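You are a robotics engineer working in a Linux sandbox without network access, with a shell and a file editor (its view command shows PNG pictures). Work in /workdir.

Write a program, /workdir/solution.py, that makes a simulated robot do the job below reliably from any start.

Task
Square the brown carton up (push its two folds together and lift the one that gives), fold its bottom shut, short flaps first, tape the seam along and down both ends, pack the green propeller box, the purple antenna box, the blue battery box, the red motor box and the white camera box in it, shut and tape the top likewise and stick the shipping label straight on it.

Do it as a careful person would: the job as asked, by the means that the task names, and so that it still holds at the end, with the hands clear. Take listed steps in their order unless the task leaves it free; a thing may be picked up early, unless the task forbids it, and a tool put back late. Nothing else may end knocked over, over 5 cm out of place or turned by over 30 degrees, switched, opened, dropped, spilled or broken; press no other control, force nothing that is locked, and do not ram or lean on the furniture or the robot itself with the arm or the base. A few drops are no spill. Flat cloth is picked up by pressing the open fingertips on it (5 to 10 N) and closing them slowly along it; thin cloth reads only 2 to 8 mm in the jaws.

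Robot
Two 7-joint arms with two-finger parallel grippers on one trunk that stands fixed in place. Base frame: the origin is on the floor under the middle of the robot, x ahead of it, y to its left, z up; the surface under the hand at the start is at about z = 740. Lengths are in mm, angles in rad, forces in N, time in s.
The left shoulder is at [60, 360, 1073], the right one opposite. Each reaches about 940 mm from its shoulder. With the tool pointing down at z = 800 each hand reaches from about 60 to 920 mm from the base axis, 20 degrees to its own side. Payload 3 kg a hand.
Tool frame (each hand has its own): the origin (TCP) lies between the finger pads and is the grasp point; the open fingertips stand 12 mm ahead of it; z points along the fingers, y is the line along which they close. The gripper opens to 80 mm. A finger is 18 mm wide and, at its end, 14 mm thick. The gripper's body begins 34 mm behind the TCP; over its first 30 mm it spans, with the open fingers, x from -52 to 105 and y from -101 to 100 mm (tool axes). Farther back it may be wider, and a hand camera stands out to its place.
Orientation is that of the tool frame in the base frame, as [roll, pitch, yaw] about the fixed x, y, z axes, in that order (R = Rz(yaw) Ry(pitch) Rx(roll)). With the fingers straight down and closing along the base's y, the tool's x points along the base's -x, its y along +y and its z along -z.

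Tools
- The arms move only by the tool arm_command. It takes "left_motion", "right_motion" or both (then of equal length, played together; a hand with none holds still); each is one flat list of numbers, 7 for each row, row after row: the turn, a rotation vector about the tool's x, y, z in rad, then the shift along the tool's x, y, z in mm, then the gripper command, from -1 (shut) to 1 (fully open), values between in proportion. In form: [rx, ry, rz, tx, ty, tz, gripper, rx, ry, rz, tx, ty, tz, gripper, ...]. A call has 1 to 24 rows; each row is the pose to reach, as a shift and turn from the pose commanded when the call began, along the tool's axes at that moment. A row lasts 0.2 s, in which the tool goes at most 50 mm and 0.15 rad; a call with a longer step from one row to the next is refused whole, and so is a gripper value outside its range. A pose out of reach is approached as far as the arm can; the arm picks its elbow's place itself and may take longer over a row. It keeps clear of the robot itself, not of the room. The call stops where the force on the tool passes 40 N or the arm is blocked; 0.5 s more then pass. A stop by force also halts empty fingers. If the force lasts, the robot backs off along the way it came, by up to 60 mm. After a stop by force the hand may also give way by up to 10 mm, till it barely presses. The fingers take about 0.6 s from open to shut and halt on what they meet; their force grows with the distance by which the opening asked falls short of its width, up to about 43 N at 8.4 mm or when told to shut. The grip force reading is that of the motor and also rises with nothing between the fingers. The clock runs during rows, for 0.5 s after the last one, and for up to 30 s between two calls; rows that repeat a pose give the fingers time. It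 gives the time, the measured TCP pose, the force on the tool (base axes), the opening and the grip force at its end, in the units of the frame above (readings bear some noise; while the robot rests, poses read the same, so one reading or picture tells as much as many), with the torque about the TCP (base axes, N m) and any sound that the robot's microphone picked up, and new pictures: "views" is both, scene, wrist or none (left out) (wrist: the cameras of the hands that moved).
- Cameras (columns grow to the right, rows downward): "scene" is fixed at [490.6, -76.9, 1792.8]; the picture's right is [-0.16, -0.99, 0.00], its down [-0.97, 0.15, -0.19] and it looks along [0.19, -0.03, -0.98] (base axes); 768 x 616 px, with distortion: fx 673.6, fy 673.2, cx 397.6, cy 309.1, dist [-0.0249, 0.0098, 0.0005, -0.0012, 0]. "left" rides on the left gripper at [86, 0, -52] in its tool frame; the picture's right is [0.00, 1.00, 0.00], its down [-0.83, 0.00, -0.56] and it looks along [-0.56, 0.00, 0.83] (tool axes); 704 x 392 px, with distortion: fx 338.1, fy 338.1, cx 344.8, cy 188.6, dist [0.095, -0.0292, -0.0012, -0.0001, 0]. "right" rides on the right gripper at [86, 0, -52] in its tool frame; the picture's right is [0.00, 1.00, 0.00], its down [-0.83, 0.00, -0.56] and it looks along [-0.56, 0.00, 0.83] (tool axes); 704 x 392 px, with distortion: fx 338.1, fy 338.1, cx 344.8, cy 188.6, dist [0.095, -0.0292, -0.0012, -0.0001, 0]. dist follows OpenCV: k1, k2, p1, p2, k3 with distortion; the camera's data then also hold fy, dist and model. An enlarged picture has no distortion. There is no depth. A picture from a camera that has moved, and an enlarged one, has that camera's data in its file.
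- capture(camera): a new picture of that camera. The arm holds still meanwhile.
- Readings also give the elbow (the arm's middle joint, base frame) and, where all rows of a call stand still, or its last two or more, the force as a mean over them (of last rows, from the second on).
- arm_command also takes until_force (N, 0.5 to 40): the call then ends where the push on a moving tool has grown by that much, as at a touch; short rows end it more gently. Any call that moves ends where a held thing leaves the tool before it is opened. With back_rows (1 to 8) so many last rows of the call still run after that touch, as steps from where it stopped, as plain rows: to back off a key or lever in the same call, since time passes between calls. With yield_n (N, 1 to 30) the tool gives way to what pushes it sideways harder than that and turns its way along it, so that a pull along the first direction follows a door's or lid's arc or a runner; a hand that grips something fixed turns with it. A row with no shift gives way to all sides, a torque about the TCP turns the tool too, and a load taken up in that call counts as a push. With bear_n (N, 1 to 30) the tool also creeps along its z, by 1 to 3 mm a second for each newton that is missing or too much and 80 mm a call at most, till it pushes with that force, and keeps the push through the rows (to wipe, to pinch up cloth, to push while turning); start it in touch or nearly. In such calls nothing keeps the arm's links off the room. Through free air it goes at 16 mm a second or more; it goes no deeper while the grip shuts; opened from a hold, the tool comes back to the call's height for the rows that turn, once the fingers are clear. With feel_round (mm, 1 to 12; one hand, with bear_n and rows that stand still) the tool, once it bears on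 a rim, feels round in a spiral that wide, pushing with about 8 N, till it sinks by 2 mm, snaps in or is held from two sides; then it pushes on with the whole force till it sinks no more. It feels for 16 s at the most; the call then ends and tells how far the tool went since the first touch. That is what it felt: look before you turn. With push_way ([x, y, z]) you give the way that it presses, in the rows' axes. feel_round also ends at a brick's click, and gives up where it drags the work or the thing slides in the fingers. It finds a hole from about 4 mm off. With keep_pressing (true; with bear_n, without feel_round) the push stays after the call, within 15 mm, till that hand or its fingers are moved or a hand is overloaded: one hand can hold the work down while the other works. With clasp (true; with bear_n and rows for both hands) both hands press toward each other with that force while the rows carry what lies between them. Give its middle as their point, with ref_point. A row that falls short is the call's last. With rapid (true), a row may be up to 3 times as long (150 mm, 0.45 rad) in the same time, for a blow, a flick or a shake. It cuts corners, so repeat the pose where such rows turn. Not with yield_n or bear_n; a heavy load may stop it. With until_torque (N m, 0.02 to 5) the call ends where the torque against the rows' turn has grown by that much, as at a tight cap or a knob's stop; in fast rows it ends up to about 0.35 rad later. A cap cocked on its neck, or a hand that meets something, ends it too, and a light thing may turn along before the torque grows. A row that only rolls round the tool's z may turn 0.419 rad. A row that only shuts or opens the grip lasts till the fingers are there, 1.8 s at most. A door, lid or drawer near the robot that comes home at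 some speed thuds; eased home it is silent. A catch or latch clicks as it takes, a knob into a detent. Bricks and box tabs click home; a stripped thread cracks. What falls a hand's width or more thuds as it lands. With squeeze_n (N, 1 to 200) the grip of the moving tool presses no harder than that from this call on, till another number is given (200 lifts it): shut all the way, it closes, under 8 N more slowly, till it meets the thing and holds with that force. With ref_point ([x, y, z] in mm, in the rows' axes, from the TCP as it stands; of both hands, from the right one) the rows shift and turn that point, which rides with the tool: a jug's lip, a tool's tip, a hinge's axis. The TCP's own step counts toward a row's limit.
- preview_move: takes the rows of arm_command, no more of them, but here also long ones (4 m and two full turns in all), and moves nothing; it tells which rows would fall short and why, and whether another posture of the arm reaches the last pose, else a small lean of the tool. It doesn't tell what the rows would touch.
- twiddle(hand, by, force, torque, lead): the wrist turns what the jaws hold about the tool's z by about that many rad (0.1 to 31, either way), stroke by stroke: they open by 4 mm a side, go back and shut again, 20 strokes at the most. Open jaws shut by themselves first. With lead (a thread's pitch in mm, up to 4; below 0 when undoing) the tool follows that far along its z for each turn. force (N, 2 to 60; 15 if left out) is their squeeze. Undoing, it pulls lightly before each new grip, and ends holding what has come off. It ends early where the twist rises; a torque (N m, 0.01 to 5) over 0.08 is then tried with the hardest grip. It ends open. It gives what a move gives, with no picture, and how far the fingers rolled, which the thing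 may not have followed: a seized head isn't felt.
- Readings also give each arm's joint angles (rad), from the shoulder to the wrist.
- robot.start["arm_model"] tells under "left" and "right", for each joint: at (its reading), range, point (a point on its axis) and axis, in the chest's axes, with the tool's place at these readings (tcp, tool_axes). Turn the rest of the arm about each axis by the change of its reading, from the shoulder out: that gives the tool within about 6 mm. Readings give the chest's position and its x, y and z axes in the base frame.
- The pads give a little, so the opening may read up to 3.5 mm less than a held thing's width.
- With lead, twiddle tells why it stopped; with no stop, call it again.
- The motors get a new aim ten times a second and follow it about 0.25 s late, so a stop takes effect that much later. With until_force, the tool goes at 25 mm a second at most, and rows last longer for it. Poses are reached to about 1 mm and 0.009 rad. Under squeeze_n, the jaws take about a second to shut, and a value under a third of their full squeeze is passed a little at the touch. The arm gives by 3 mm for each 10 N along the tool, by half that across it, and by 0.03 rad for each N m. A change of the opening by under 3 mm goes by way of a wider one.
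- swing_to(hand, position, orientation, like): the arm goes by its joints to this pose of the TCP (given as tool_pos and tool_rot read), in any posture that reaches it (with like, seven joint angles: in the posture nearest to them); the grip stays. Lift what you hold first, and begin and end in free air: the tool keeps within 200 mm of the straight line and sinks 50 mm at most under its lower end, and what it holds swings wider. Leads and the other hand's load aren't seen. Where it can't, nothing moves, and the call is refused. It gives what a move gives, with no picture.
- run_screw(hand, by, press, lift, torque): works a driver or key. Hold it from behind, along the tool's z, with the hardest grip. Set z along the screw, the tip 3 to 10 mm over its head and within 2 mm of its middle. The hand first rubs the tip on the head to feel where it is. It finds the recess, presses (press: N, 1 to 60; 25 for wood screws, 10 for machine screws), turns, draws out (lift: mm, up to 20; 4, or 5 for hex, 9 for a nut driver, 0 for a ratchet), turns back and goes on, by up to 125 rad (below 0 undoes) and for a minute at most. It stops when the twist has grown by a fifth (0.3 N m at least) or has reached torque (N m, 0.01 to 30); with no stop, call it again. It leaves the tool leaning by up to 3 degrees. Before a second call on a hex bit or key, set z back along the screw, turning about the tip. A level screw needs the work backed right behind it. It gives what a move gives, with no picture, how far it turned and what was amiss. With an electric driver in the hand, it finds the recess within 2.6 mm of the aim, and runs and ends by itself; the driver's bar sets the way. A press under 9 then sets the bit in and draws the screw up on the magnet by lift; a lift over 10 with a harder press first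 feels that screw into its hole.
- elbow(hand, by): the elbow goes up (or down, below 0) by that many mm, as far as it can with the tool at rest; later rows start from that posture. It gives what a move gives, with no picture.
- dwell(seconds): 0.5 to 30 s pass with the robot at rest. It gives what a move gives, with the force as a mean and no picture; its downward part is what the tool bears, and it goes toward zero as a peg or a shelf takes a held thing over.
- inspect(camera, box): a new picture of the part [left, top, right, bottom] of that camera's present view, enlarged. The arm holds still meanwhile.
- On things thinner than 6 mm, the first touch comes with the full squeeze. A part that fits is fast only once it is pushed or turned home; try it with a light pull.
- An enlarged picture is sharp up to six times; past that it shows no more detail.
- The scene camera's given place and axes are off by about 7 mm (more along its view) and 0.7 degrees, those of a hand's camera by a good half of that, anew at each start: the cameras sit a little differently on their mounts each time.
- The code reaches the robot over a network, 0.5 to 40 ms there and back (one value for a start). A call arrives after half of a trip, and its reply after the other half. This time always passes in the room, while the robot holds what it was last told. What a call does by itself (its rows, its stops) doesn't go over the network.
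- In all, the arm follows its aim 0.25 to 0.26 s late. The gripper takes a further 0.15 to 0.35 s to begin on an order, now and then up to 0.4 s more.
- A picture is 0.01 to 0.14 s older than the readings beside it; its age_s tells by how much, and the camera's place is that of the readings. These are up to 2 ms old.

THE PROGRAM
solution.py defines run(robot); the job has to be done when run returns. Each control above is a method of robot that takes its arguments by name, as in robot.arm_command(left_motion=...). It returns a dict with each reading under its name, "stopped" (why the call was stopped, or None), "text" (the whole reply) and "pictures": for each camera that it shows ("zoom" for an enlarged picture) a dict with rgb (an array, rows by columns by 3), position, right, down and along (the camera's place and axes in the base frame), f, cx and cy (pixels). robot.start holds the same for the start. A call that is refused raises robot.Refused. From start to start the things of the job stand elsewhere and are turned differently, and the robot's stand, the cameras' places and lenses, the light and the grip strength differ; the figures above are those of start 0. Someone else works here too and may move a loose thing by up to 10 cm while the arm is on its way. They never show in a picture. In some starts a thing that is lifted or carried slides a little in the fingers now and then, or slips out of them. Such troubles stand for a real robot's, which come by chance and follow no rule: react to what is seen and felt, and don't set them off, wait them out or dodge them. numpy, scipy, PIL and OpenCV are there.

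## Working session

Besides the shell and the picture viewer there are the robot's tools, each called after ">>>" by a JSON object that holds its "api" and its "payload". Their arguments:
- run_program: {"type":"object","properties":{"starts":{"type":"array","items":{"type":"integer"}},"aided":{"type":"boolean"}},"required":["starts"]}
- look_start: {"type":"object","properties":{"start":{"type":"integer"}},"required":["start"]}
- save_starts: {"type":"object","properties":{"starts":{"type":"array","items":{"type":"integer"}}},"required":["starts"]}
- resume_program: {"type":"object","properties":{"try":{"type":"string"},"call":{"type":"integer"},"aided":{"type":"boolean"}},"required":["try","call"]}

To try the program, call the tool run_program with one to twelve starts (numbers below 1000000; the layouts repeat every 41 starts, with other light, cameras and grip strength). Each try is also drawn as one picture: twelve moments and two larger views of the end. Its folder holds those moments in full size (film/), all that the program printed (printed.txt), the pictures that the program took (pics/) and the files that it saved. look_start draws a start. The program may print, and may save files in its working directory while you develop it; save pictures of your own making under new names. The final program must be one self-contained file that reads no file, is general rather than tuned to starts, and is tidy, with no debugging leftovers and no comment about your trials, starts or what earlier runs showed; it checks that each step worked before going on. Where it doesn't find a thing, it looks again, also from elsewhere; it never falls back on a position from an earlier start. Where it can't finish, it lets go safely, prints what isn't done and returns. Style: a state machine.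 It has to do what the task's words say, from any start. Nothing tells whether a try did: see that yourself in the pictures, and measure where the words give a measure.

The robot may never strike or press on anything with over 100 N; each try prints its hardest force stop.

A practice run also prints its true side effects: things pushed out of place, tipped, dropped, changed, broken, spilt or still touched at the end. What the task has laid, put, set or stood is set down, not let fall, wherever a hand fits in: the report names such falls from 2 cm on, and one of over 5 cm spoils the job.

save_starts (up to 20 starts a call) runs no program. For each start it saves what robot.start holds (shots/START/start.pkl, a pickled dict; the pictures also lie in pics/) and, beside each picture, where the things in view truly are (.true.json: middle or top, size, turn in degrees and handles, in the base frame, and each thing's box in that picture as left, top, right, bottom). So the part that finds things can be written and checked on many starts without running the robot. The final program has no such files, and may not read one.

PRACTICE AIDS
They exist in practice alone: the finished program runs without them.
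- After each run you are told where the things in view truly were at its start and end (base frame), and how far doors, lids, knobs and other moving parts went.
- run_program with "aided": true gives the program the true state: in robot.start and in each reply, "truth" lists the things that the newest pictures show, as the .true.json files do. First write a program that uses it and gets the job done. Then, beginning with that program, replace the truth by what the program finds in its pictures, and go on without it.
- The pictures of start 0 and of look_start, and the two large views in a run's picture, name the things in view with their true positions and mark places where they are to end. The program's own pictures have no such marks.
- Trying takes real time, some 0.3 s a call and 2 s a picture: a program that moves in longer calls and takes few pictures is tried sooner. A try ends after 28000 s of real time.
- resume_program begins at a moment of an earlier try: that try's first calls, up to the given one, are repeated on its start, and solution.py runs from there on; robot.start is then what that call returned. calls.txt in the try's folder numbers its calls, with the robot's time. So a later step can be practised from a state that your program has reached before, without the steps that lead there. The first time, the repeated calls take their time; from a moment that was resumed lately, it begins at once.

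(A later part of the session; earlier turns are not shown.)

View /tmp/a.png

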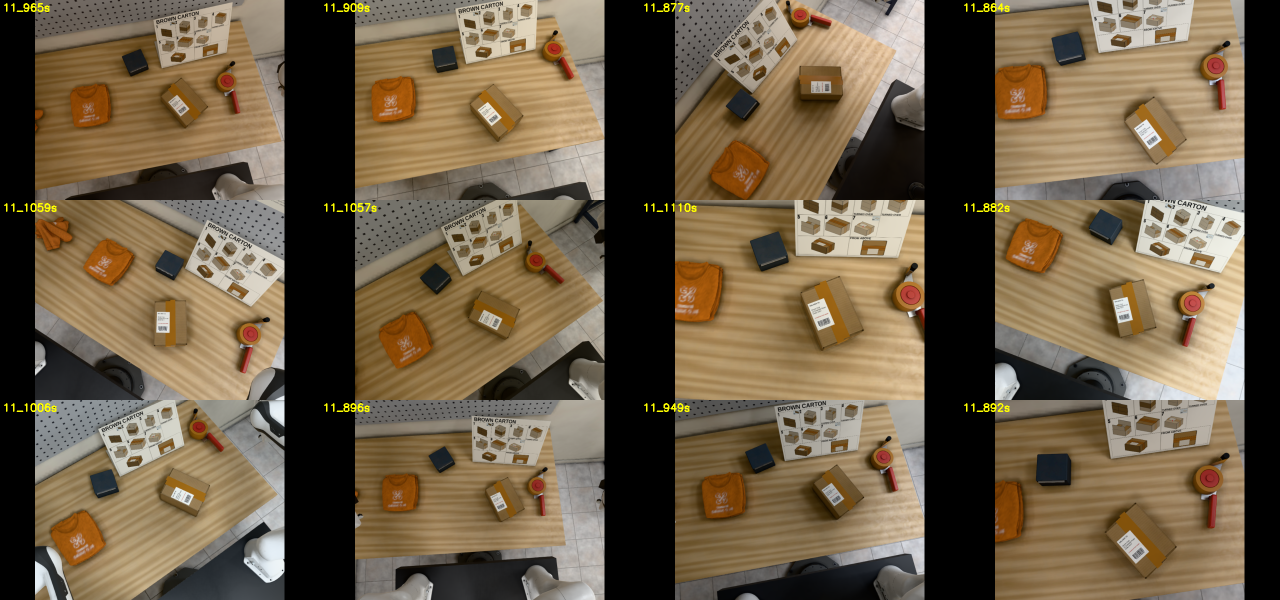

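```bash
cd /workdir; python dev/pic.py /tmp/a.png 2 1 081_start238:211 212 290 291; bash dev/sh.sh 081_start238 186 207 170; grep -n "def tape_contrast" -A22 src/30_vision.py; grep -n "WALL_TAPE" src/40_paths.py | head -2
```

```text
186 tape>roll | (l F[-2,0,24]) | R [432,-264,1108] F[0,0,-0] o21.7 TEXT heard: rip
187 tape>roll | (l F[-2,1,24]) | R [431,-264,1108] F[-0,0,3] o21.7
188 tape>roll | (l F[-2,0,24]) | R [376,-291,1091] F[-0,0,1] o21.7 TEXT heard: rip,rip
189 tape>roll | (l F[-1,0,23]) | R [329,-313,1072] F[0,-0,3] o21.7 TEXT heard: rip
190 tape | (l F[-1,0,25]) | R [272,-342,1014] F[-0,-0,-4] o22.0
191 tape | (l F[-1,-1,24]) | R [274,-340,1012] F[-0,-1,-4] o22.0
192 tape>roll | (l F[-1,0,24]) | R [280,-339,1012] F[-1,-1,-4] o22.0 TEXT heard: rip
193 tape>roll | (l F[-1,0,23]) | R [281,-337,1013] F[-7,-3,-0] o22.0
194 tape | (l F[-1,-1,23]) | R [275,-340,993] F[-0,0,-3] o22.0
195 tape>roll | (l F[-2,0,24]) | R [281,-338,994] F[-2,-1,-3] o22.0 TEXT heard: rip
196 tape>roll | (l F[-1,0,23]) | R [282,-336,994] F[-6,-2,-2] o22.4
197 tape | (l F[-2,0,24]) | R [277,-339,973] F[0,0,-3] o22.4
198 tape>roll | (l F[0,-0,24]) | R [282,-337,973] F[-5,-2,-3] o22.4
199 tape | (l F[-0,-0,23]) | R [363,-297,1045] F[-1,-1,-2] o22.8 TEXT heard: snap
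200 tape | (l F[-2,-1,24]) | R [336,-310,1044] F[-0,-0,-4] o22.8
STATE put_gun call 200 t 345
201 put_gun | (l F[-1,0,24]) | R [677,-539,856] F[0,-0,-4] o22.0
202 put_gun | (l F[-1,-0,24]) | R [727,-564,791] F[0,0,-3] o21.9
203 put_gun>set_down | (l F[-1,1,24]) | R [726,-564,791] F[0,0,-4] o21.9
204 put_gun>set_down>touch | R [726,-564,769] F[0,0,-0] o21.9 STOP stopped in row 9 (right hand): the force on the tool changed by as much as was asked
205 put_gun>set_down>release>grip | R [727,-564,770] F[0,0,1] o59.8
206 put_gun>set_down>release | R [714,-564,807] F[0,0,0] o59.8
207 put_gun | L [463,-68,1038] F[0,-0,-0] o50.0
STATE check_tape call 207 t 359
460:def tape_contrast(view, place, point, way):
461-    """How much the hue round a point on the strip's line, which runs along a way, differs from the bare card's beside it."""
462-    stretch = point + np.outer((-4, -2, 0, 2, 4), way)
463-    strip, bare = (np.mean([view.tones_at(place.all(stretch + s * y * Y))[:2] for y in ys for s in (-1, 1)], axis=(0, 2))
464-                   for ys in ((8, 12), (36, 40, 44)))
465-    return np.linalg.norm(strip - bare)
466-
467-
468-class Eyes:
469-    """Takes pictures and keeps what is known of the cameras: their true mounting and the table's colour in each."""
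470-
471-    def __init__(self, robot, arms):
472-        self.robot, self.arms = robot, arms
473-        self.mounts = {hand: (np.eye(3), np.zeros(3)) for hand in HANDS}
474-        self.wood = {}
475-        self.given = {}             # each camera's stated place and axes, in its tool's frame
476-        for hand in HANDS:
477-            view, tool = View(robot.start['pictures'][hand]), arms.pose(hand)
478-            self.given[hand] = (view.eye - tool.point) @ tool.axes, tool.axes.T @ view.axes
479-
480-    def capture(self, hand):
481-        view = View(self.robot.capture(camera=hand)['pictures'][hand])
482-        eye, axes = self.given[hand]
16:WALL_TAPE = 50.0                        # how far down the end walls the tape goes
341:    return [gun_pose(FAR_WALL + x, top_of(attitude) - WALL_TAPE, lean, y)
```

View /tmp/a.png

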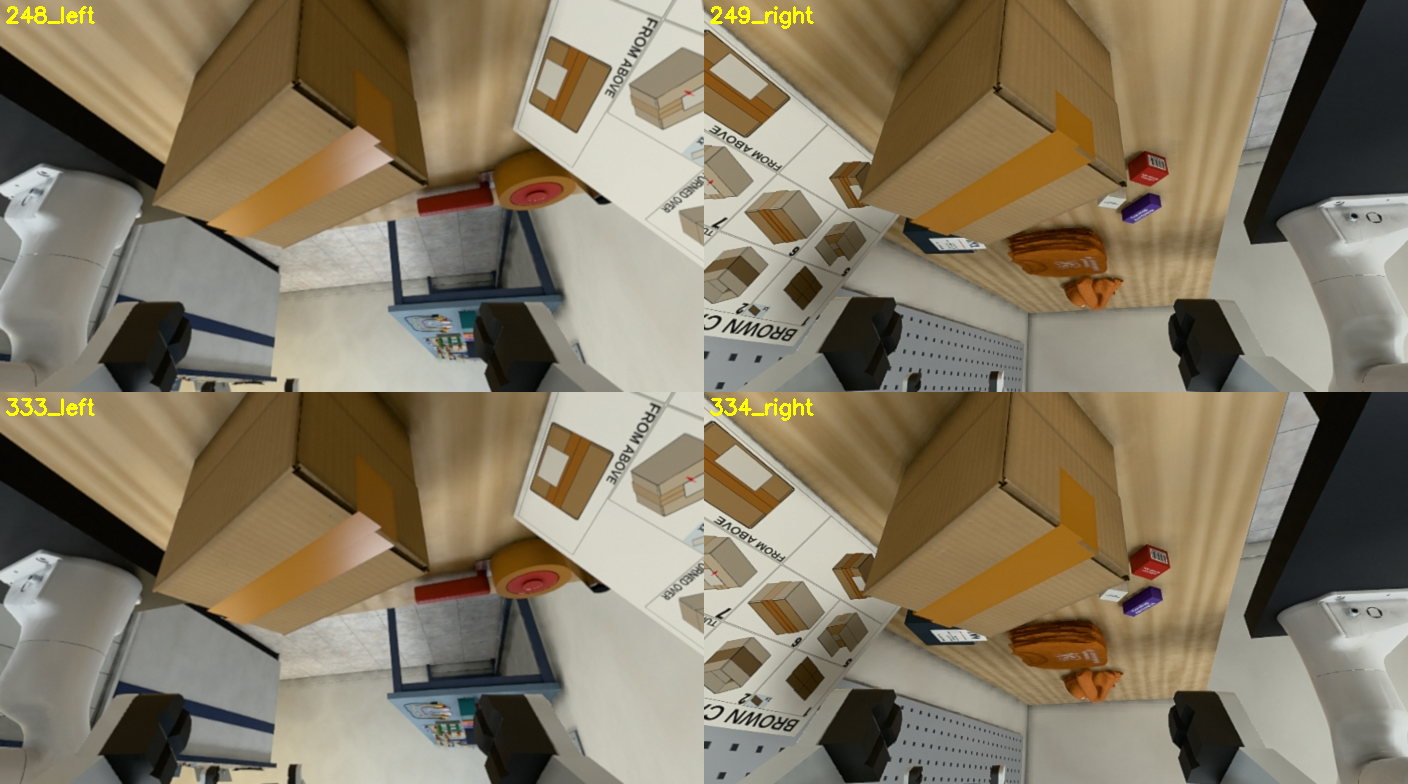

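```bash
cd /workdir; cat src/10_geometry.py src/20_shapes.py
```

```text
"""Erect a flat carton, tape its bottom, pack five boxes, tape its top and label it.

Lengths are in mm, angles in degrees and forces in N, in the robot's base frame.
The file has five parts: geometry, shapes of the things, vision, arms, and the job's state machine.
"""
import functools
import itertools
import math
from collections import Counter, namedtuple

import cv2
import numpy as np
from scipy.spatial.transform import Rotation

# ---------------------------------------------------------------- geometry

X, Y, Z = np.eye(3)
TABLE = 740.0
HANDS = ('left', 'right')
SIDE = {'left': 1, 'right': -1}


def unit(v):
    v = np.asarray(v, float)
    return v / np.linalg.norm(v, axis=-1, keepdims=True)


def rot(axis, degrees):
    """The matrix of a turn about a unit axis."""
    x, y, z = axis
    c, s = math.cos(math.radians(degrees)), math.sin(math.radians(degrees))
    k = 1 - c
    return np.array([[c + x * x * k, x * y * k - z * s, x * z * k + y * s],
                     [x * y * k + z * s, c + y * y * k, y * z * k - x * s],
                     [x * z * k - y * s, y * z * k + x * s, c + z * z * k]])


def wrap(angle, period=360):
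    return (angle + period / 2) % period - period / 2


def at_height(point, z):
    return np.array([point[0], point[1], z], float)


class Place(namedtuple('Place', 'x y yaw')):
    """A place and heading on the table. Calling it maps local x, y and the height z to the base frame."""

    @property
    def axes(self):
        cos, sin = math.cos(math.radians(self.yaw)), math.sin(math.radians(self.yaw))
        return np.array([[cos, -sin, 0], [sin, cos, 0], [0, 0, 1]])

    @property
    def xy(self):
        return np.array([self.x, self.y])

    def __call__(self, x=0.0, y=0.0, z=0.0):
        return self.all(np.array([x, y, z], float))

    def all(self, points):
        return points @ self.axes.T + [self.x, self.y, 0]

    def local(self, point):
        return (np.asarray(point) - self()) @ self.axes

    def moved(self, x=0.0, y=0.0, turn=0.0):
        return Place(*self(x, y)[:2], self.yaw + turn)

    def toward(self, other, share):
        return Place(*(np.array(self) + (np.array(other) - self) * share))

    def gap(self, other):
        return float(np.linalg.norm(self.xy - other.xy))

    def near(self, other, gap, turn):
        return self.gap(other) < gap and abs(wrap(self.yaw - other.yaw)) < turn


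class Block:
    """A cuboid, given by its centre, half sizes and axes."""

    def __init__(self, centre, half, axes=np.eye(3), colour=None):
        self.centre, self.half = np.asarray(centre, float), np.asarray(half, float)
        self.axes, self.colour = axes, colour

    @classmethod
    def spanning(cls, xs, ys, zs, colour=None):
        ends = np.sort(np.array([xs, ys, zs], float))
        return cls(ends.mean(1), (ends[:, 1] - ends[:, 0]) / 2, colour=colour)

    def carried(self, origin, axes):
        return Block(origin + axes @ self.centre, self.half, axes @ self.axes, self.colour)

    def grown(self, by):
        return Block(self.centre, np.maximum(self.half + by, 0.1), self.axes, self.colour)

    def corners(self):
        return self.centre + (CORNERS * self.half) @ self.axes.T

    def edges(self):
        return self.corners()[EDGES]

    def distance(self, points):
        """Signed distance of points from the surface."""
        out = np.abs((points - self.centre) @ self.axes) - self.half
        return np.linalg.norm(np.maximum(out, 0), axis=-1) + np.minimum(out.max(-1), 0)

    def blocks_sight(self, eye, points, reach=1.0):
        """Whether the lines from the eye to the points pass through, within that share of their length."""
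        start, way = (eye - self.centre) @ self.axes, (points - eye) @ self.axes
        way = np.where(np.abs(way) < 1e-9, 1e-9, way)
        a, b = (-self.half - start) / way, (self.half - start) / way
        enter, leave = np.minimum(a, b).max(-1), np.maximum(a, b).min(-1)
        return (enter < leave) & (enter < reach) & (leave > 0)


CORNERS = np.array(list(itertools.product((-1, 1), repeat=3)))
EDGES = np.array([(i, i | bit) for i in range(8) for bit in (1, 2, 4) if not i & bit])


def sample_lines(lines, spacing):
    """Points along line segments, as (segment number, share of its length)."""
    counts = np.round(np.linalg.norm(lines[:, 1] - lines[:, 0], axis=1) / spacing).astype(int)
    which = np.repeat(np.arange(len(lines)), counts)
    share = (np.arange(len(which)) - np.repeat(np.cumsum(counts) - counts, counts) + 0.5) / counts[which]
    return which, share


def points_on(lines, which, share):
    return lines[which, 0] + (lines[which, 1] - lines[which, 0]) * share[:, None]


def outline(corners):
    corners = np.asarray(corners, float)
    return list(zip(corners, np.roll(corners, -1, 0)))


def circle(x, y, z, radius, count=20):
    turn = np.linspace(0, 2 * np.pi, count, endpoint=False)
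    return np.column_stack([x + radius * np.cos(turn), y + radius * np.sin(turn), np.full(count, z)])


# ---------------------------------------------------------------- shapes of the things

CARD = 3.6                      # thickness of the card
HALF_LONG, HALF_SHORT = 106.8, 76.8     # from the carton's middle to the middle of a wall
FLAP = 75.0
LONG_HINGE, SHORT_HINGE = 50.5, 46.9    # from half the walls' height to the flaps' hinges
SHUT, AJAR = (90, 90, 90, 90), (90, 90, 50, 50)     # the angles of flaps that lie flat, and that have sprung back
MIDDLE = {'inverted': TABLE + 126.2, 'upright': TABLE + 52.2}    # half the walls' height
BOXES = {'green': (104, 36, 24), 'purple': (88, 28, 26), 'blue': (72, 38, 32),
         'red': (44, 44, 34), 'white': (40, 40, 32)}
LABEL_HEIGHT = TABLE + 75
# The tape gun in its own frame: the nose along +x, the side plate at -z.
HANDLE = Block.spanning((-152, -25), (-28.6, -6.6), (-17, 17), 'red')
GUN_HULL = [HANDLE, Block.spanning((-50, 154), (-64, -15), (-29, 29)), Block.spanning((-18, 90), (-15, 62), (-29, 29))]
ROLL, ROLLER = np.array([36, 8, 0]), np.array([142, -51, 0])
ROLLER_RADIUS = 12.0
# The ways in which the gun can lie: the height of its origin, its slope and its roll. It may be on either side or on
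# either edge, and propped up by another thing.
Lie = namedtuple('Lie', 'height slope roll')
READY = Lie(29, 0, 0)
GUN_LIES = [READY, Lie(62, -13, 0), Lie(27, 0, 180), Lie(55, -13, 180), Lie(46, 6.7, 90),
            *(Lie(height, slope, -90) for height, slope in ((49, 21), (58, 7), (66, -7), (74, -21), (81, -35), (87, -49)))]


class Shape:
    """What a thing looks like about its place: solid blocks, further edges and spots of known colour.

    The hull is the room that it takes, and the tops are points at which a finger can drag it.
    """

    def __init__(self, blocks=(), lines=(), spots=(), hull=None, spacing=8, tops=()):
        self.blocks, self.spots, self.spacing, self.tops = list(blocks), list(spots), spacing, tops
        self.lines = np.concatenate([b.edges() for b in blocks] + [np.reshape(lines, (-1, 2, 3))])
        self.hull = self.blocks if hull is None else hull


def box_shape(colour, size):
    length, width, height = size
    return Shape([Block([0, 0, TABLE + height / 2], [length / 2, width / 2, height / 2], colour=colour)], spacing=4,
                 tops=[(x, 0, TABLE + height) for x in (0, 16 - length / 2, length / 2 - 16)])


def flat_shape():
    """The folded carton: the short panel lies on top at +y, the long one at -y."""
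    low, high = TABLE + 7.5, TABLE + 12
    lines = [([-125.5, -180, high], [125.5, -180, high]), ([-122, 180, low], [122, 180, low])]
    for s in (-1, 1):
        lines += [([s * 125.5, -180, high], [s * 125.5, 28, high]), ([s * 122, 32, high - 2], [s * 122, 180, low])]
        lines += [([s * 52, y, high - 1], [s * 122, y, high - 1]) for y in (28, 28, 32, 32)]
    inside = [(x, y, high) for x in (-105, 0, 105) for y in (-160, -60, 80, 160)]
    return Shape(lines=lines, spots=[('brown', np.array(inside, float))],
                 hull=[Block.spanning((-126, 126), (-183, 183), (TABLE, high + 1))])


def carton_shape(attitude, flaps=(0, 0, 0, 0), skew=0.0):
    """The opened carton, its long walls along x when it stands and along y when it lies.

    The upper flaps at -x, +x, -y and +y, the first four blocks, are bent inward by the given angles.
    """
    lean = rot(Z, -skew)
    sides = [(X * s * HALF_LONG, lean @ rot(Z, 90 - 90 * s), 73, SHORT_HINGE) for s in (-1, 1)]
    sides += [(lean @ Y * s * HALF_SHORT, rot(Z, 90 * s), 105, LONG_HINGE) for s in (-1, 1)]
    below = 0 if attitude == 'upright' else FLAP
    blocks = []
    for (centre, axes, half, hinge), angle in zip(sides, flaps):
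        bent = rot(Y, -angle)
        blocks.append(Block(Z * hinge + bent @ Z * FLAP / 2, (CARD / 2, half, FLAP / 2), bent).carried(centre, axes))
    for centre, axes, half, hinge in sides:
        blocks.append(Block(centre - Z * below / 2, (CARD / 2, half + 2, hinge + below / 2), axes))
    if attitude == 'lying':
        middle = TABLE + CARD / 2 + HALF_SHORT * np.cos(np.radians(skew))
        return Shape([b.carried(Z * middle, np.column_stack([Y, Z, X])) for b in blocks], spacing=10)
    return Shape([b.carried(Z * MIDDLE[attitude], np.eye(3)) for b in blocks], spacing=10)


def gun_frame(lie):
    return (TABLE + lie.height) * Z, rot(Y, -lie.slope) @ rot(X, lie.roll)


def gun_shape(lie):
    """The tape gun as it shows from above."""
    origin, axes = gun_frame(lie)
    hub = origin + axes @ ROLL

    def upper(parts):
        """Those of some points or lines that lie above the roll's middle."""
        parts = origin + np.array(parts) @ axes.T
        return parts[parts[..., 2].reshape(len(parts), -1).min(1) > hub[2]]

    plate = [(x, y, -28) for x, y in ((-36, 22), (66, 22), (144, -48), (138, -58), (100, -48), (-35, -31))]
    lines = outline(plate) + outline(circle(*ROLLER[:2], 25, ROLLER_RADIUS, 10))
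    for radius in (37, 54):
        lines += outline(circle(*ROLL[:2], 25, radius)) + outline(circle(*ROLL[:2], -25, radius))[1:9]
    spots = [('orange', upper([*circle(*ROLL[:2], 25, 46, 12), *circle(*ROLL[:2], -25, 46, 12)[1:6]]))]
    spots += [('red', upper(circle(*ROLL[:2], 25, 27, 12)))] * (lie.roll == 0)
    return Shape([HANDLE.carried(origin, axes)], upper(lines), spots, [b.carried(origin, axes) for b in GUN_HULL],
                 spacing=6, tops=[] if lie.roll % 180 else [hub + 28 * Z])


def feeder_shape():
    """The label on its feeder, the free end at -x."""
    body = Block.spanning((-18, 88), (-58, 58), (TABLE, LABEL_HEIGHT - 1.5))
    label = Block.spanning((-50, 50), (-31, 31), (LABEL_HEIGHT - 0.2, LABEL_HEIGHT), 'white')
    beside = [(x, y, LABEL_HEIGHT) for x, y in ((0, 45), (0, -45), (40, 45), (40, -45), (70, 35), (70, 0), (70, -35))]
    return Shape([body, label], spots=[('dark', np.array(beside))], spacing=6,
                 hull=[Block.spanning((-27, 91), (-60, 60), (TABLE, LABEL_HEIGHT)), label])


def label_shape(z):
    return Shape([Block([0, 0, z], [50, 31, .1], colour='white')], spacing=5)


def board_shape():
    """The instruction board, its foot along y at x = 0."""
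    axes = rot(Y, 28)
    face = Block(Z * TABLE + axes @ [1, 0, 148], (1, 210, 148), axes, 'white')
    return Shape([face], spacing=12, hull=[face.grown(2), Block.spanning((100, 193), (-210, 210), (TABLE, TABLE + 200))])


def shirts_shape():
    pile = Block.spanning((-122, 122), (-108, 108), (TABLE, TABLE + 62), 'orange')
    return Shape([pile], spacing=15, hull=[pile.grown(6)])


def pads_shape(opening):
    """Edges of the dark finger pads, in the tool's frame."""
    lines = []
    for s in (-1, 1):
        face, back = s * (opening / 2 + 2), s * (opening / 2 + 9.2)
        lines += [([9.2, back, 9.3], [9.2, back, -4.3]), ([9.2, back - s * .3, -4.3], [-9.2, back - s * .3, -4.3]),
                  ([9.2, face, 10], [9.2, back - s, 10]), ([-9.2, face, -4.3], [-9.2, back, -4.3])]
    return np.array(lines, float)


def finger_blocks(opening):
    """The fingers, a little enlarged, in the tool's frame."""
    blocks = []
    for s in (-1, 1):
        face = opening / 2
        blocks += [Block.spanning((-11, 11), (s * (face - 2), s * (face + 16)), (-8, 13)),
                   Block.spanning((-12, 12), (s * (face + 4), s * (face + 22)), (-14, -2)),
                   Block.spanning((-12, 12), (s * (face + 6), s * (face + 29)), (-36, -9))]
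    return blocks
```

```bash
cd /workdir; sed -n 1,309p src/40_paths.py; sed -n 354,400p src/40_paths.py
```

```text
# ---------------------------------------------------------------- hand poses and paths

DOWN = np.diag([-1.0, 1.0, -1.0])       # fingers down, closing along y, the camera toward -x
SHOULDERS = {hand: np.array([60, 360 * SIDE[hand], 1073]) for hand in HANDS}
CAMERA = np.array([86, 0, -52.0])       # in the tool's frame
GAZE = unit([-.45, 0, .89])             # the middle of the picture's part above the fingers
HIGH = TABLE + 370                      # clear of everything on the table
LOW_WAY = TABLE + 300                   # the same, unless the carton stands on its open flaps
GUN_GRIP = np.array([-40, -17.6, 0])    # in the gun's frame
GUN_TILT = 18.0                         # of the hand on the gun: the handle then rests against it and cannot droop
FAR_WALL = HALF_LONG + CARD / 2 + ROLLER_RADIUS     # the roller's x on an end wall
FAR_LEAN, NEAR_LEAN = -11.0, -66.0      # of the gun at the end walls: even a weak grip then bears the roller's push
CARRYING_LEAN = -60.0                   # keeps the gun low and its handle toward the open table
CUTTING_LEAN = -29.0                    # brings the blade to the near wall
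WALL_TAPE = 50.0                        # how far down the end walls the tape goes
STAND_OFFSET = 42.0                     # of the clasp from the lying carton's middle, upward
FLIP_OFFSET = 21.0                      # of the clasp from half the walls' height, toward the top
# Heights and openings at the label: the hand rises as it shuts, so that the lower pad follows the free end's swing.
PINCH = ((3.5, 23), (3.5, 23), (7, 15), (10.5, 8), (14, 0), (14, 0), (14, 0))


class Pose(namedtuple('Pose', 'point axes opening', defaults=[None])):
    """A pose of a tool; an opening of None leaves the fingers as they are."""

    def shifted(self, by):
        return self._replace(point=self.point + by)

    def back(self, by):
        return self.shifted(-by * self.axes[:, 2])

    def raised(self, z):
        return self._replace(point=at_height(self.point, max(z, self.point[2])))

    def righted(self, degrees):
        """Turned so that the fingers point more downward; level fingers turn by the whole angle."""
        turn = Rotation.from_rotvec(np.cross(Z, self.axes[:, 2]) * np.radians(degrees))
        return self._replace(axes=turn.as_matrix() @ self.axes)

    def opened(self, opening):
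        return self._replace(opening=opening)

    def toward(self, other, share):
        turn = Rotation.from_matrix(self.axes.T @ other.axes).as_rotvec()
        return Pose(self.point + (other.point - self.point) * share,
                    self.axes @ Rotation.from_rotvec(turn * share).as_matrix(), other.opening)

    def within(self, place):
        return Pose(place.all(self.point), place.axes @ self.axes, self.opening)

    def carried(self, old, new):
        """The same pose relative to a thing that went from one place to another."""
        return Pose(old.local(self.point), old.axes.T @ self.axes, self.opening).within(new)


def fingertip(point, axes, opening=None, x=0.0, y=0.0):
    """The pose that brings the spot (x, y) of the fingertips' plane to a point."""
    return Pose(np.asarray(point, float) - axes @ [x, y, 12], axes, opening)


def downward(azimuth=0.0, pitch=0.0):
    return rot(Z, azimuth) @ rot(Y, pitch) @ DOWN


def sideways(hand, lean, twist=0.0):
    """The hand comes from its own side, leaning by this much from upright, the camera on top."""
    return rot(Y, twist) @ rot(X, -SIDE[hand] * lean) @ downward(90 * SIDE[hand])


def gaze(point, axes, distance):
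    """The pose from which the hand's camera sees a point."""
    return Pose(point - axes @ (CAMERA + GAZE * distance), axes, 80)


def overlooks(hand, point):
    """Two poses from which a hand's camera looks down on a point of the table."""
    return [drawn_in(hand, gaze(at_height(point, TABLE), downward(azimuth * SIDE[hand]), 460)) for azimuth in (0, -90)]


def azimuth_of(axes):
    return np.degrees(np.arctan2(-axes[0, 1], axes[1, 1]))


def easy_posture(hand, pose):
    """The joint angles (rad) that reach a pose with the elbow about on top, and how strained they are."""
    s, z = SIDE[hand], pose.axes[:, 2]
    last = np.linspace(-3.35, 1.8, 52)
    out = -np.outer(np.cos(last), pose.axes[:, 0]) - s * np.outer(np.sin(last), pose.axes[:, 1])
    hinge = np.outer(np.cos(last), pose.axes[:, 1]) - s * np.outer(np.sin(last), pose.axes[:, 0])
    wrist = pose.back(207).point - 88 * out - SHOULDERS[hand]
    span, level = np.linalg.norm(wrist, axis=1), np.hypot(wrist[:, 0], wrist[:, 1])
    dip = np.arccos(np.minimum((span ** 2 + 47600) / (786 * span), 1)) + .21 - np.arcsin(wrist[:, 2] / span)
    ahead = wrist * [1, 1, 0] / level[:, None]
    forearm = ahead * np.cos(dip)[:, None] - np.outer(np.sin(dip), Z)
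    over = ahead * np.sin(dip)[:, None] + np.outer(np.cos(dip), Z)
    roll = -s * np.arctan2((hinge * over).sum(1), ahead[:, 0] * hinge[:, 1] - ahead[:, 1] * hinge[:, 0])
    bend = np.arctan2((forearm * out).sum(1), forearm @ z)
    strain = np.abs((forearm * hinge).sum(1)) + np.maximum(np.abs(roll) - 2.3, 0) + np.maximum(-.15 - bend, 0)
    strain += np.maximum(260 - span, 0) / 100 + np.maximum(span - 712, 0) / 20
    k = np.argmin(strain + .08 * np.abs(roll))
    return np.array([-s * np.arctan2(wrist[k, 1], wrist[k, 0]), .1, 0, 2.1, roll[k], bend[k], last[k]]), strain[k]


def wrist_turn(hand, joints):
    """The turn from the forearm to the tool."""
    return Rotation.from_euler('ZYZ', joints[4:] * [-SIDE[hand], 1, -SIDE[hand]])


def reach_left(hand, pose):
    """How much farther the arm could stretch."""
    x, y, z = (SHOULDERS[hand] - pose.back(207).point) @ pose.axes
    return 715 - np.hypot(np.hypot(x, y) - 88, z)


def drawn_in(hand, pose):
    """The pose, shifted toward the shoulder as far as needed to reach it."""
    while reach_left(hand, pose) < 15:
        pose = pose.shifted(10 * unit(at_height(SHOULDERS[hand] - pose.point, 0)))
    return pose


def hand_balls(pose):
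    """The hand and wrist as rows of centre and radius."""
    half = (80 if pose.opening is None else pose.opening) / 2
    balls = [(0, y, z, 22) for y in (-79, -52, -26, 0, 26, 52, 79) for z in (-56, -84)]
    balls += [(-34, 0, -60, 20), (50, 0, -72, 18), (91, 0, -62, 24), (0, 0, -132, 50), (0, 0, -215, 95)]
    for s in (-1, 1):
        balls += [(0, s * (half + 7), 4, 8), (0, s * (half + 13), -11, 11), (0, s * (half + 14), -26, 12)]
        balls += [(x, s * 93, -42, 9) for x in (-11, 11)]
    balls = np.array(balls, float)
    balls[:, :3] = pose.point + balls[:, :3] @ pose.axes.T
    return balls


def forearm_balls(hand, pose):
    """The forearm: its broad end stands off from the tool's axis toward the shoulder, and the rest rises to the elbow."""
    point, z = pose.back(207).point, pose.axes[:, 2]
    hinge = unit(np.cross(z, SHOULDERS[hand] - point))
    wrist = point + 88 * np.cross(hinge, z)
    rising = unit(SHOULDERS[hand] + 300 * Z - wrist)
    return np.array([(*(wrist + offset), 60) for offset in (-85 * hinge, 0 * hinge, 85 * hinge, 90 * rising, 180 * rising)])


def arm_balls(hand, pose):
    return np.vstack([hand_balls(pose), forearm_balls(hand, pose)])


def between_balls(some, others):
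    return np.min(np.linalg.norm(some[:, None, :3] - others[:, :3], axis=-1) - some[:, None, 3] - others[:, 3])


def lowest(balls):
    return np.min(balls[:, 2] - balls[:, 3])


def block_balls(blocks, spacing=25):
    """Points on the edges of blocks, as balls without radius."""
    lines = np.concatenate([b.edges() for b in blocks])
    points = np.vstack([points_on(lines, *sample_lines(lines, spacing)), *(b.corners() for b in blocks)])
    return np.column_stack([points, np.zeros(len(points))])


def balls_along(poses, hand=None):
    """The hand at some poses; with the forearm if it is told which hand."""
    return np.vstack([arm_balls(hand, pose) if hand else hand_balls(pose) for pose in poses])


def balls_within(balls, place):
    return np.column_stack([place.all(balls[:, :3]), balls[:, 3]])


def clearance(balls, blocks):
    return min((np.min(b.distance(balls[:, :3]) - balls[:, 3]) for b in blocks), default=np.inf)


def fold_pose(hand, angle, lift, bite):
    """A hand at its fold of the flat carton, opened to an angle, in the flat carton's frame.

    With a lift of 0 the long panel lies on the table, with 1 the two folds are level.
    """
    opened = np.radians(angle)
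    rise = lift * np.arctan2(150 * np.sin(opened), 210 + 150 * np.cos(opened))
    hinge = np.array([0, -30, TABLE + np.interp(angle, [10, 60], [4.4, 6.6])])
    left = hinge + 210 * np.array([0, np.cos(rise), np.sin(rise)])
    right = hinge + 150 * np.array([0, -np.cos(opened - rise), np.sin(opened - rise)])
    inward = unit(right - left) * bite
    if hand == 'left':
        lean = np.clip(angle - np.degrees(rise) - 15, 6, np.interp(lift, [.3, 1], [35, 75]))
        return fingertip(left + inward, rot(X, -lean) @ downward(-90), 50, -9)
    return fingertip(right - inward, rot(X, np.interp(angle, [10, 60], [8, 30])) @ downward(90), 50, -9)


def squaring_path(hand):
    """Push the folds together, lift the one that gives, go on past square and come back."""
    stages = [(angle, np.clip((angle - 15) / 30, 0, 1)) for angle in (2, 2, 5, 8, 11, *range(15, 136, 5))]
    stages += [(angle, 1) for angle in range(130, 109, -5)] + [(105, .8), (105, .6), (102, .4), (100, .3), (96, .2)]
    return [fold_pose(hand, angle, lift, np.interp(angle, [8, 25, 40], [9, 2, 0])) for angle, lift in stages]


def clasp_pose(hand, half, z, twist, lean=68):
    """A hand with both fingertips on a wall that is half a width from the middle."""
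    return fingertip([0, SIDE[hand] * (half + 9 * abs(np.cos(np.radians(lean)))), z], sideways(hand, lean, twist), 60)


def flip_pose(hand, half, z, twist):
    return clasp_pose(hand, half, z, twist, np.interp(abs(twist), [0, 180], [68, 122]))


def shift_pose(hand, half, z, twist=0.0):
    return clasp_pose(hand, half, z, twist, 60)


def short_flap_pose(hand, attitude, inward, up, roll=15):
    """One finger at a short flap, inward and up from its hinge. The left hand has the flap at +x."""
    s = SIDE[hand]
    axes = rot(Y, roll * s) @ (downward(-90) if attitude == 'inverted' else downward(-90 * s, -12))
    point = [s * (HALF_LONG - inward), 0, MIDDLE[attitude] + SHORT_HINGE + up]
    return fingertip(point, axes, 80, y=-40 * s * np.sign(axes[0, 1]))


def short_flap_path(hand, attitude):
    """Fold a short flap in. The empty carton's flaps are bent far past flat, so that they stay down."""
    stages = [(-38, 115, 5), (-38, 48, 5), (-25, 48, 8), (0, 44), (20, 32), (29, 15), (29, 0), (29, -9)]
    if attitude == 'inverted':
        stages += [(29, -15), (24, -30, 10), (18, -32, 7), (14, -32, 5), (10, -32, 3.5), (6, -32, 2),
                   *[(2, -32, 0)] * 4, (20, -25, 10), (29, -10)]
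    return [short_flap_pose(hand, attitude, *stage) for stage in stages + [(29, 20), (20, 60, 10), (0, 115, 5)]]


def holding_path():
    """The left hand's fingers take the two short top flaps down, one after the other.

    The gap between these flaps is as wide as the open fingers, so the hand first leans to the one at +x.
    """
    stages = [(70, 110, 15), (70, 62, 15), (66, 52, 15), (52, 38, 15), (43, 28, 15), (45, 18, 11), (54, 1, 0)]
    return [fingertip([x, 45, MIDDLE['upright'] + SHORT_HINGE + up], rot(Y, tilt) @ downward(-90, -10), 80, y=54)
            for x, up, tilt in stages]


def long_flap_pose(hand, attitude, angle, radius, off=0.0, x=82.0, inside=False):
    """The fingertips on the long flap at the hand's side, which is bent inward by an angle."""
    s = SIDE[hand]
    bent = rot(X, s * angle)
    normal = bent @ Y * (-s if inside else s)
    axes = downward(-90 * s, -22) if inside else sideways(hand, 65)
    hinge = np.array([x, s * HALF_SHORT, MIDDLE[attitude] + LONG_HINGE])
    point = hinge + bent @ Z * radius + normal * (CARD / 2 + 9 * abs(axes[:, 0] @ normal) + off)
    return fingertip(point, axes, 40 if inside else 6)


def spreading_path(hand):
    """Bend a long top flap far outward from the inside, so that it stays out of the hand's way."""
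    stages = [(0, 150, 20), (0, 100, 20), (0, 68, 20)]
    stages += [(-angle, np.interp(angle, [0, 45, 90], [68, 62, 54])) for angle in range(0, 151, 10)]
    stages += [(-angle, 54) for angle in range(135, 50, -15)] + [(-40, 150)]
    return [long_flap_pose(hand, 'upright', *stage, x=0, inside=True) for stage in stages]


def closing_path(hand, attitude, angle, x=82.0):
    """Come behind a long flap that stands at an angle, and bend it flat."""
    if angle < -25:
        stages = [(-60, 160), (angle - 25, 105), (angle - 33, 60)]
    else:
        stages = [(0, 130, 60), (0, 45, 40), (min(angle, 45), 45, 18)]
    bends = np.linspace(max(stages[-1][0], -100), 90, int(90 - stages[-1][0]) // 10 + 1)
    stages += [(bend, np.interp(bend, [0, 50], [62 if angle < -25 else 45, 45])) for bend in bends] + [(90, 45, -2)]
    return [long_flap_pose(hand, attitude, *stage, x=x) for stage in stages]


def top_of(attitude):
    return MIDDLE[attitude] + LONG_HINGE + CARD / 2


def catching_pose(attitude, angle, off=0.0, up=0.0):
    """The left hand bends its long flap with one finger, leaning away from the right arm."""
    point = np.array([-80, HALF_SHORT, MIDDLE[attitude] + LONG_HINGE + up]) + rot(X, angle) @ [0, CARD / 2 + off, 39]
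    return fingertip(point, rot(X, -18) @ DOWN, 80, y=40)


def straddle_pose(attitude):
    """The left hand presses a finger on each long flap."""
    return fingertip([-80, 0, top_of(attitude) - 6], downward(0, -8), 80)


def steady_pose(attitude, up, out=0.0):
    """The left hand holds the carton down beside the seam."""
    return fingertip([10, 55 + out, top_of(attitude) + up], sideways('left', 65), 50, -9)


def gun_pose(x, z, lean, y=0.0):
    """The right hand with the gun's roller at this place; the handle leans toward +x by the angle."""
    gun = rot(Y, lean) @ np.column_stack([-Z, X, -Y])
    return Pose(np.array([x, y, z]) + gun @ (GUN_GRIP - ROLLER), gun @ downward(0, -GUN_TILT))


def gun_balls(pose):
    """The gun in the hand."""
    rims = [circle(*centre[:2], face, radius, count) for face in (-27, 27)
            for centre, radius, count in ((ROLL, 54, 12), (ROLLER, ROLLER_RADIUS, 6))]
    points = np.vstack([*rims, HANDLE.corners()]) - GUN_GRIP
    return np.column_stack([pose.point + points @ downward(0, -GUN_TILT) @ pose.axes.T, np.full(len(points), 3)])


def gun_grasp(lie=READY, opening=60):
    """The right hand at the handle of the gun that lies on a side; it keeps clear of a plate that is on top."""
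    origin, axes = gun_frame(lie)
    return Pose(origin + axes @ (GUN_GRIP - (12 if lie.roll else 0) * X), downward(0, -GUN_TILT - 1 - lie.slope), opening)


def work_poses():
    """The poses that bound the work round the carton's spot, in its frame: by hand, and with the gun."""
    poses = {}
    for hand in HANDS:
        poses[hand] = [flip_pose(hand, half, MIDDLE['upright'] + FLIP_OFFSET, 0) for half in (75, 110)]
        poses[hand] += spreading_path(hand)[12:19:3] + closing_path(hand, 'upright', -75)[:5]
        poses[hand] += short_flap_path(hand, 'upright')[:3]
        poses[hand] += [clasp_pose(hand, half, MIDDLE['inverted'], 45).shifted(STAND_OFFSET * X) for half in (105, 140)]
    taping = [gun_pose(x, top_of(attitude) + up, lean) for attitude in MIDDLE for x, up, lean in (
        (FAR_WALL + 14, -WALL_TAPE, FAR_LEAN), (FAR_WALL + 14, 20, -10), (99, 24, 0),
        (-FAR_WALL - 12, -12, NEAR_LEAN), (-FAR_WALL - 4, -WALL_TAPE, NEAR_LEAN))]
    return poses, taping


def within_reach(hand, pose):
    """Whether an arm can come down to a pose without strain."""
    poses = pose, pose.back(70), drawn_in(hand, pose.back(70).raised(LOW_WAY))
    return all(reach_left(hand, pose) > 12 and easy_posture(hand, pose)[1] < .15 for pose in poses)


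def grasps(hand, place, size, pitches, rolls, at_end=False):
    """Ways to take a box, each with a measure of its awkwardness.

    At its end, a box is held by the top edge and hangs low once the hand is upright.
    """
    for quarter, pitch, roll in itertools.product(range(4), pitches, rolls):
        along, across = size[:2] if quarter % 2 == 0 else size[1::-1]
        if across > 50:
            continue
        turned = place.moved(turn=90 * quarter)
        axes = turned.axes @ rot(X, roll) @ downward(0, pitch)
        if at_end:
            pose = Pose(turned(along / 2, 0, TABLE + size[2]) + axes @ [4, 0, 1], axes, across + 24)
        else:
            pose = Pose(turned(z=TABLE + size[2] - 1), axes, across + 24)
        if within_reach(hand, pose):
            yield pose, abs(pitch) / 6 + abs(roll) + abs(wrap(turned.yaw + 90 * SIDE[hand])) / 60


def presses(hand, place, tops):
    """Ways to set an edge of the shut fingers on a thing, each with a measure of its awkwardness."""
    for top, azimuth, pitch in itertools.product(tops, range(-180, 180, 30), (-20, 20, -32, 32, 45)):
        pose = fingertip(place(*top), downward(azimuth, pitch), 4, -9 * np.sign(pitch))
        if within_reach(hand, pose):
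            yield pose, abs(top[0]) / 2 + abs(pitch) / 6 + abs(wrap(azimuth + 90 * SIDE[hand])) / 60
```

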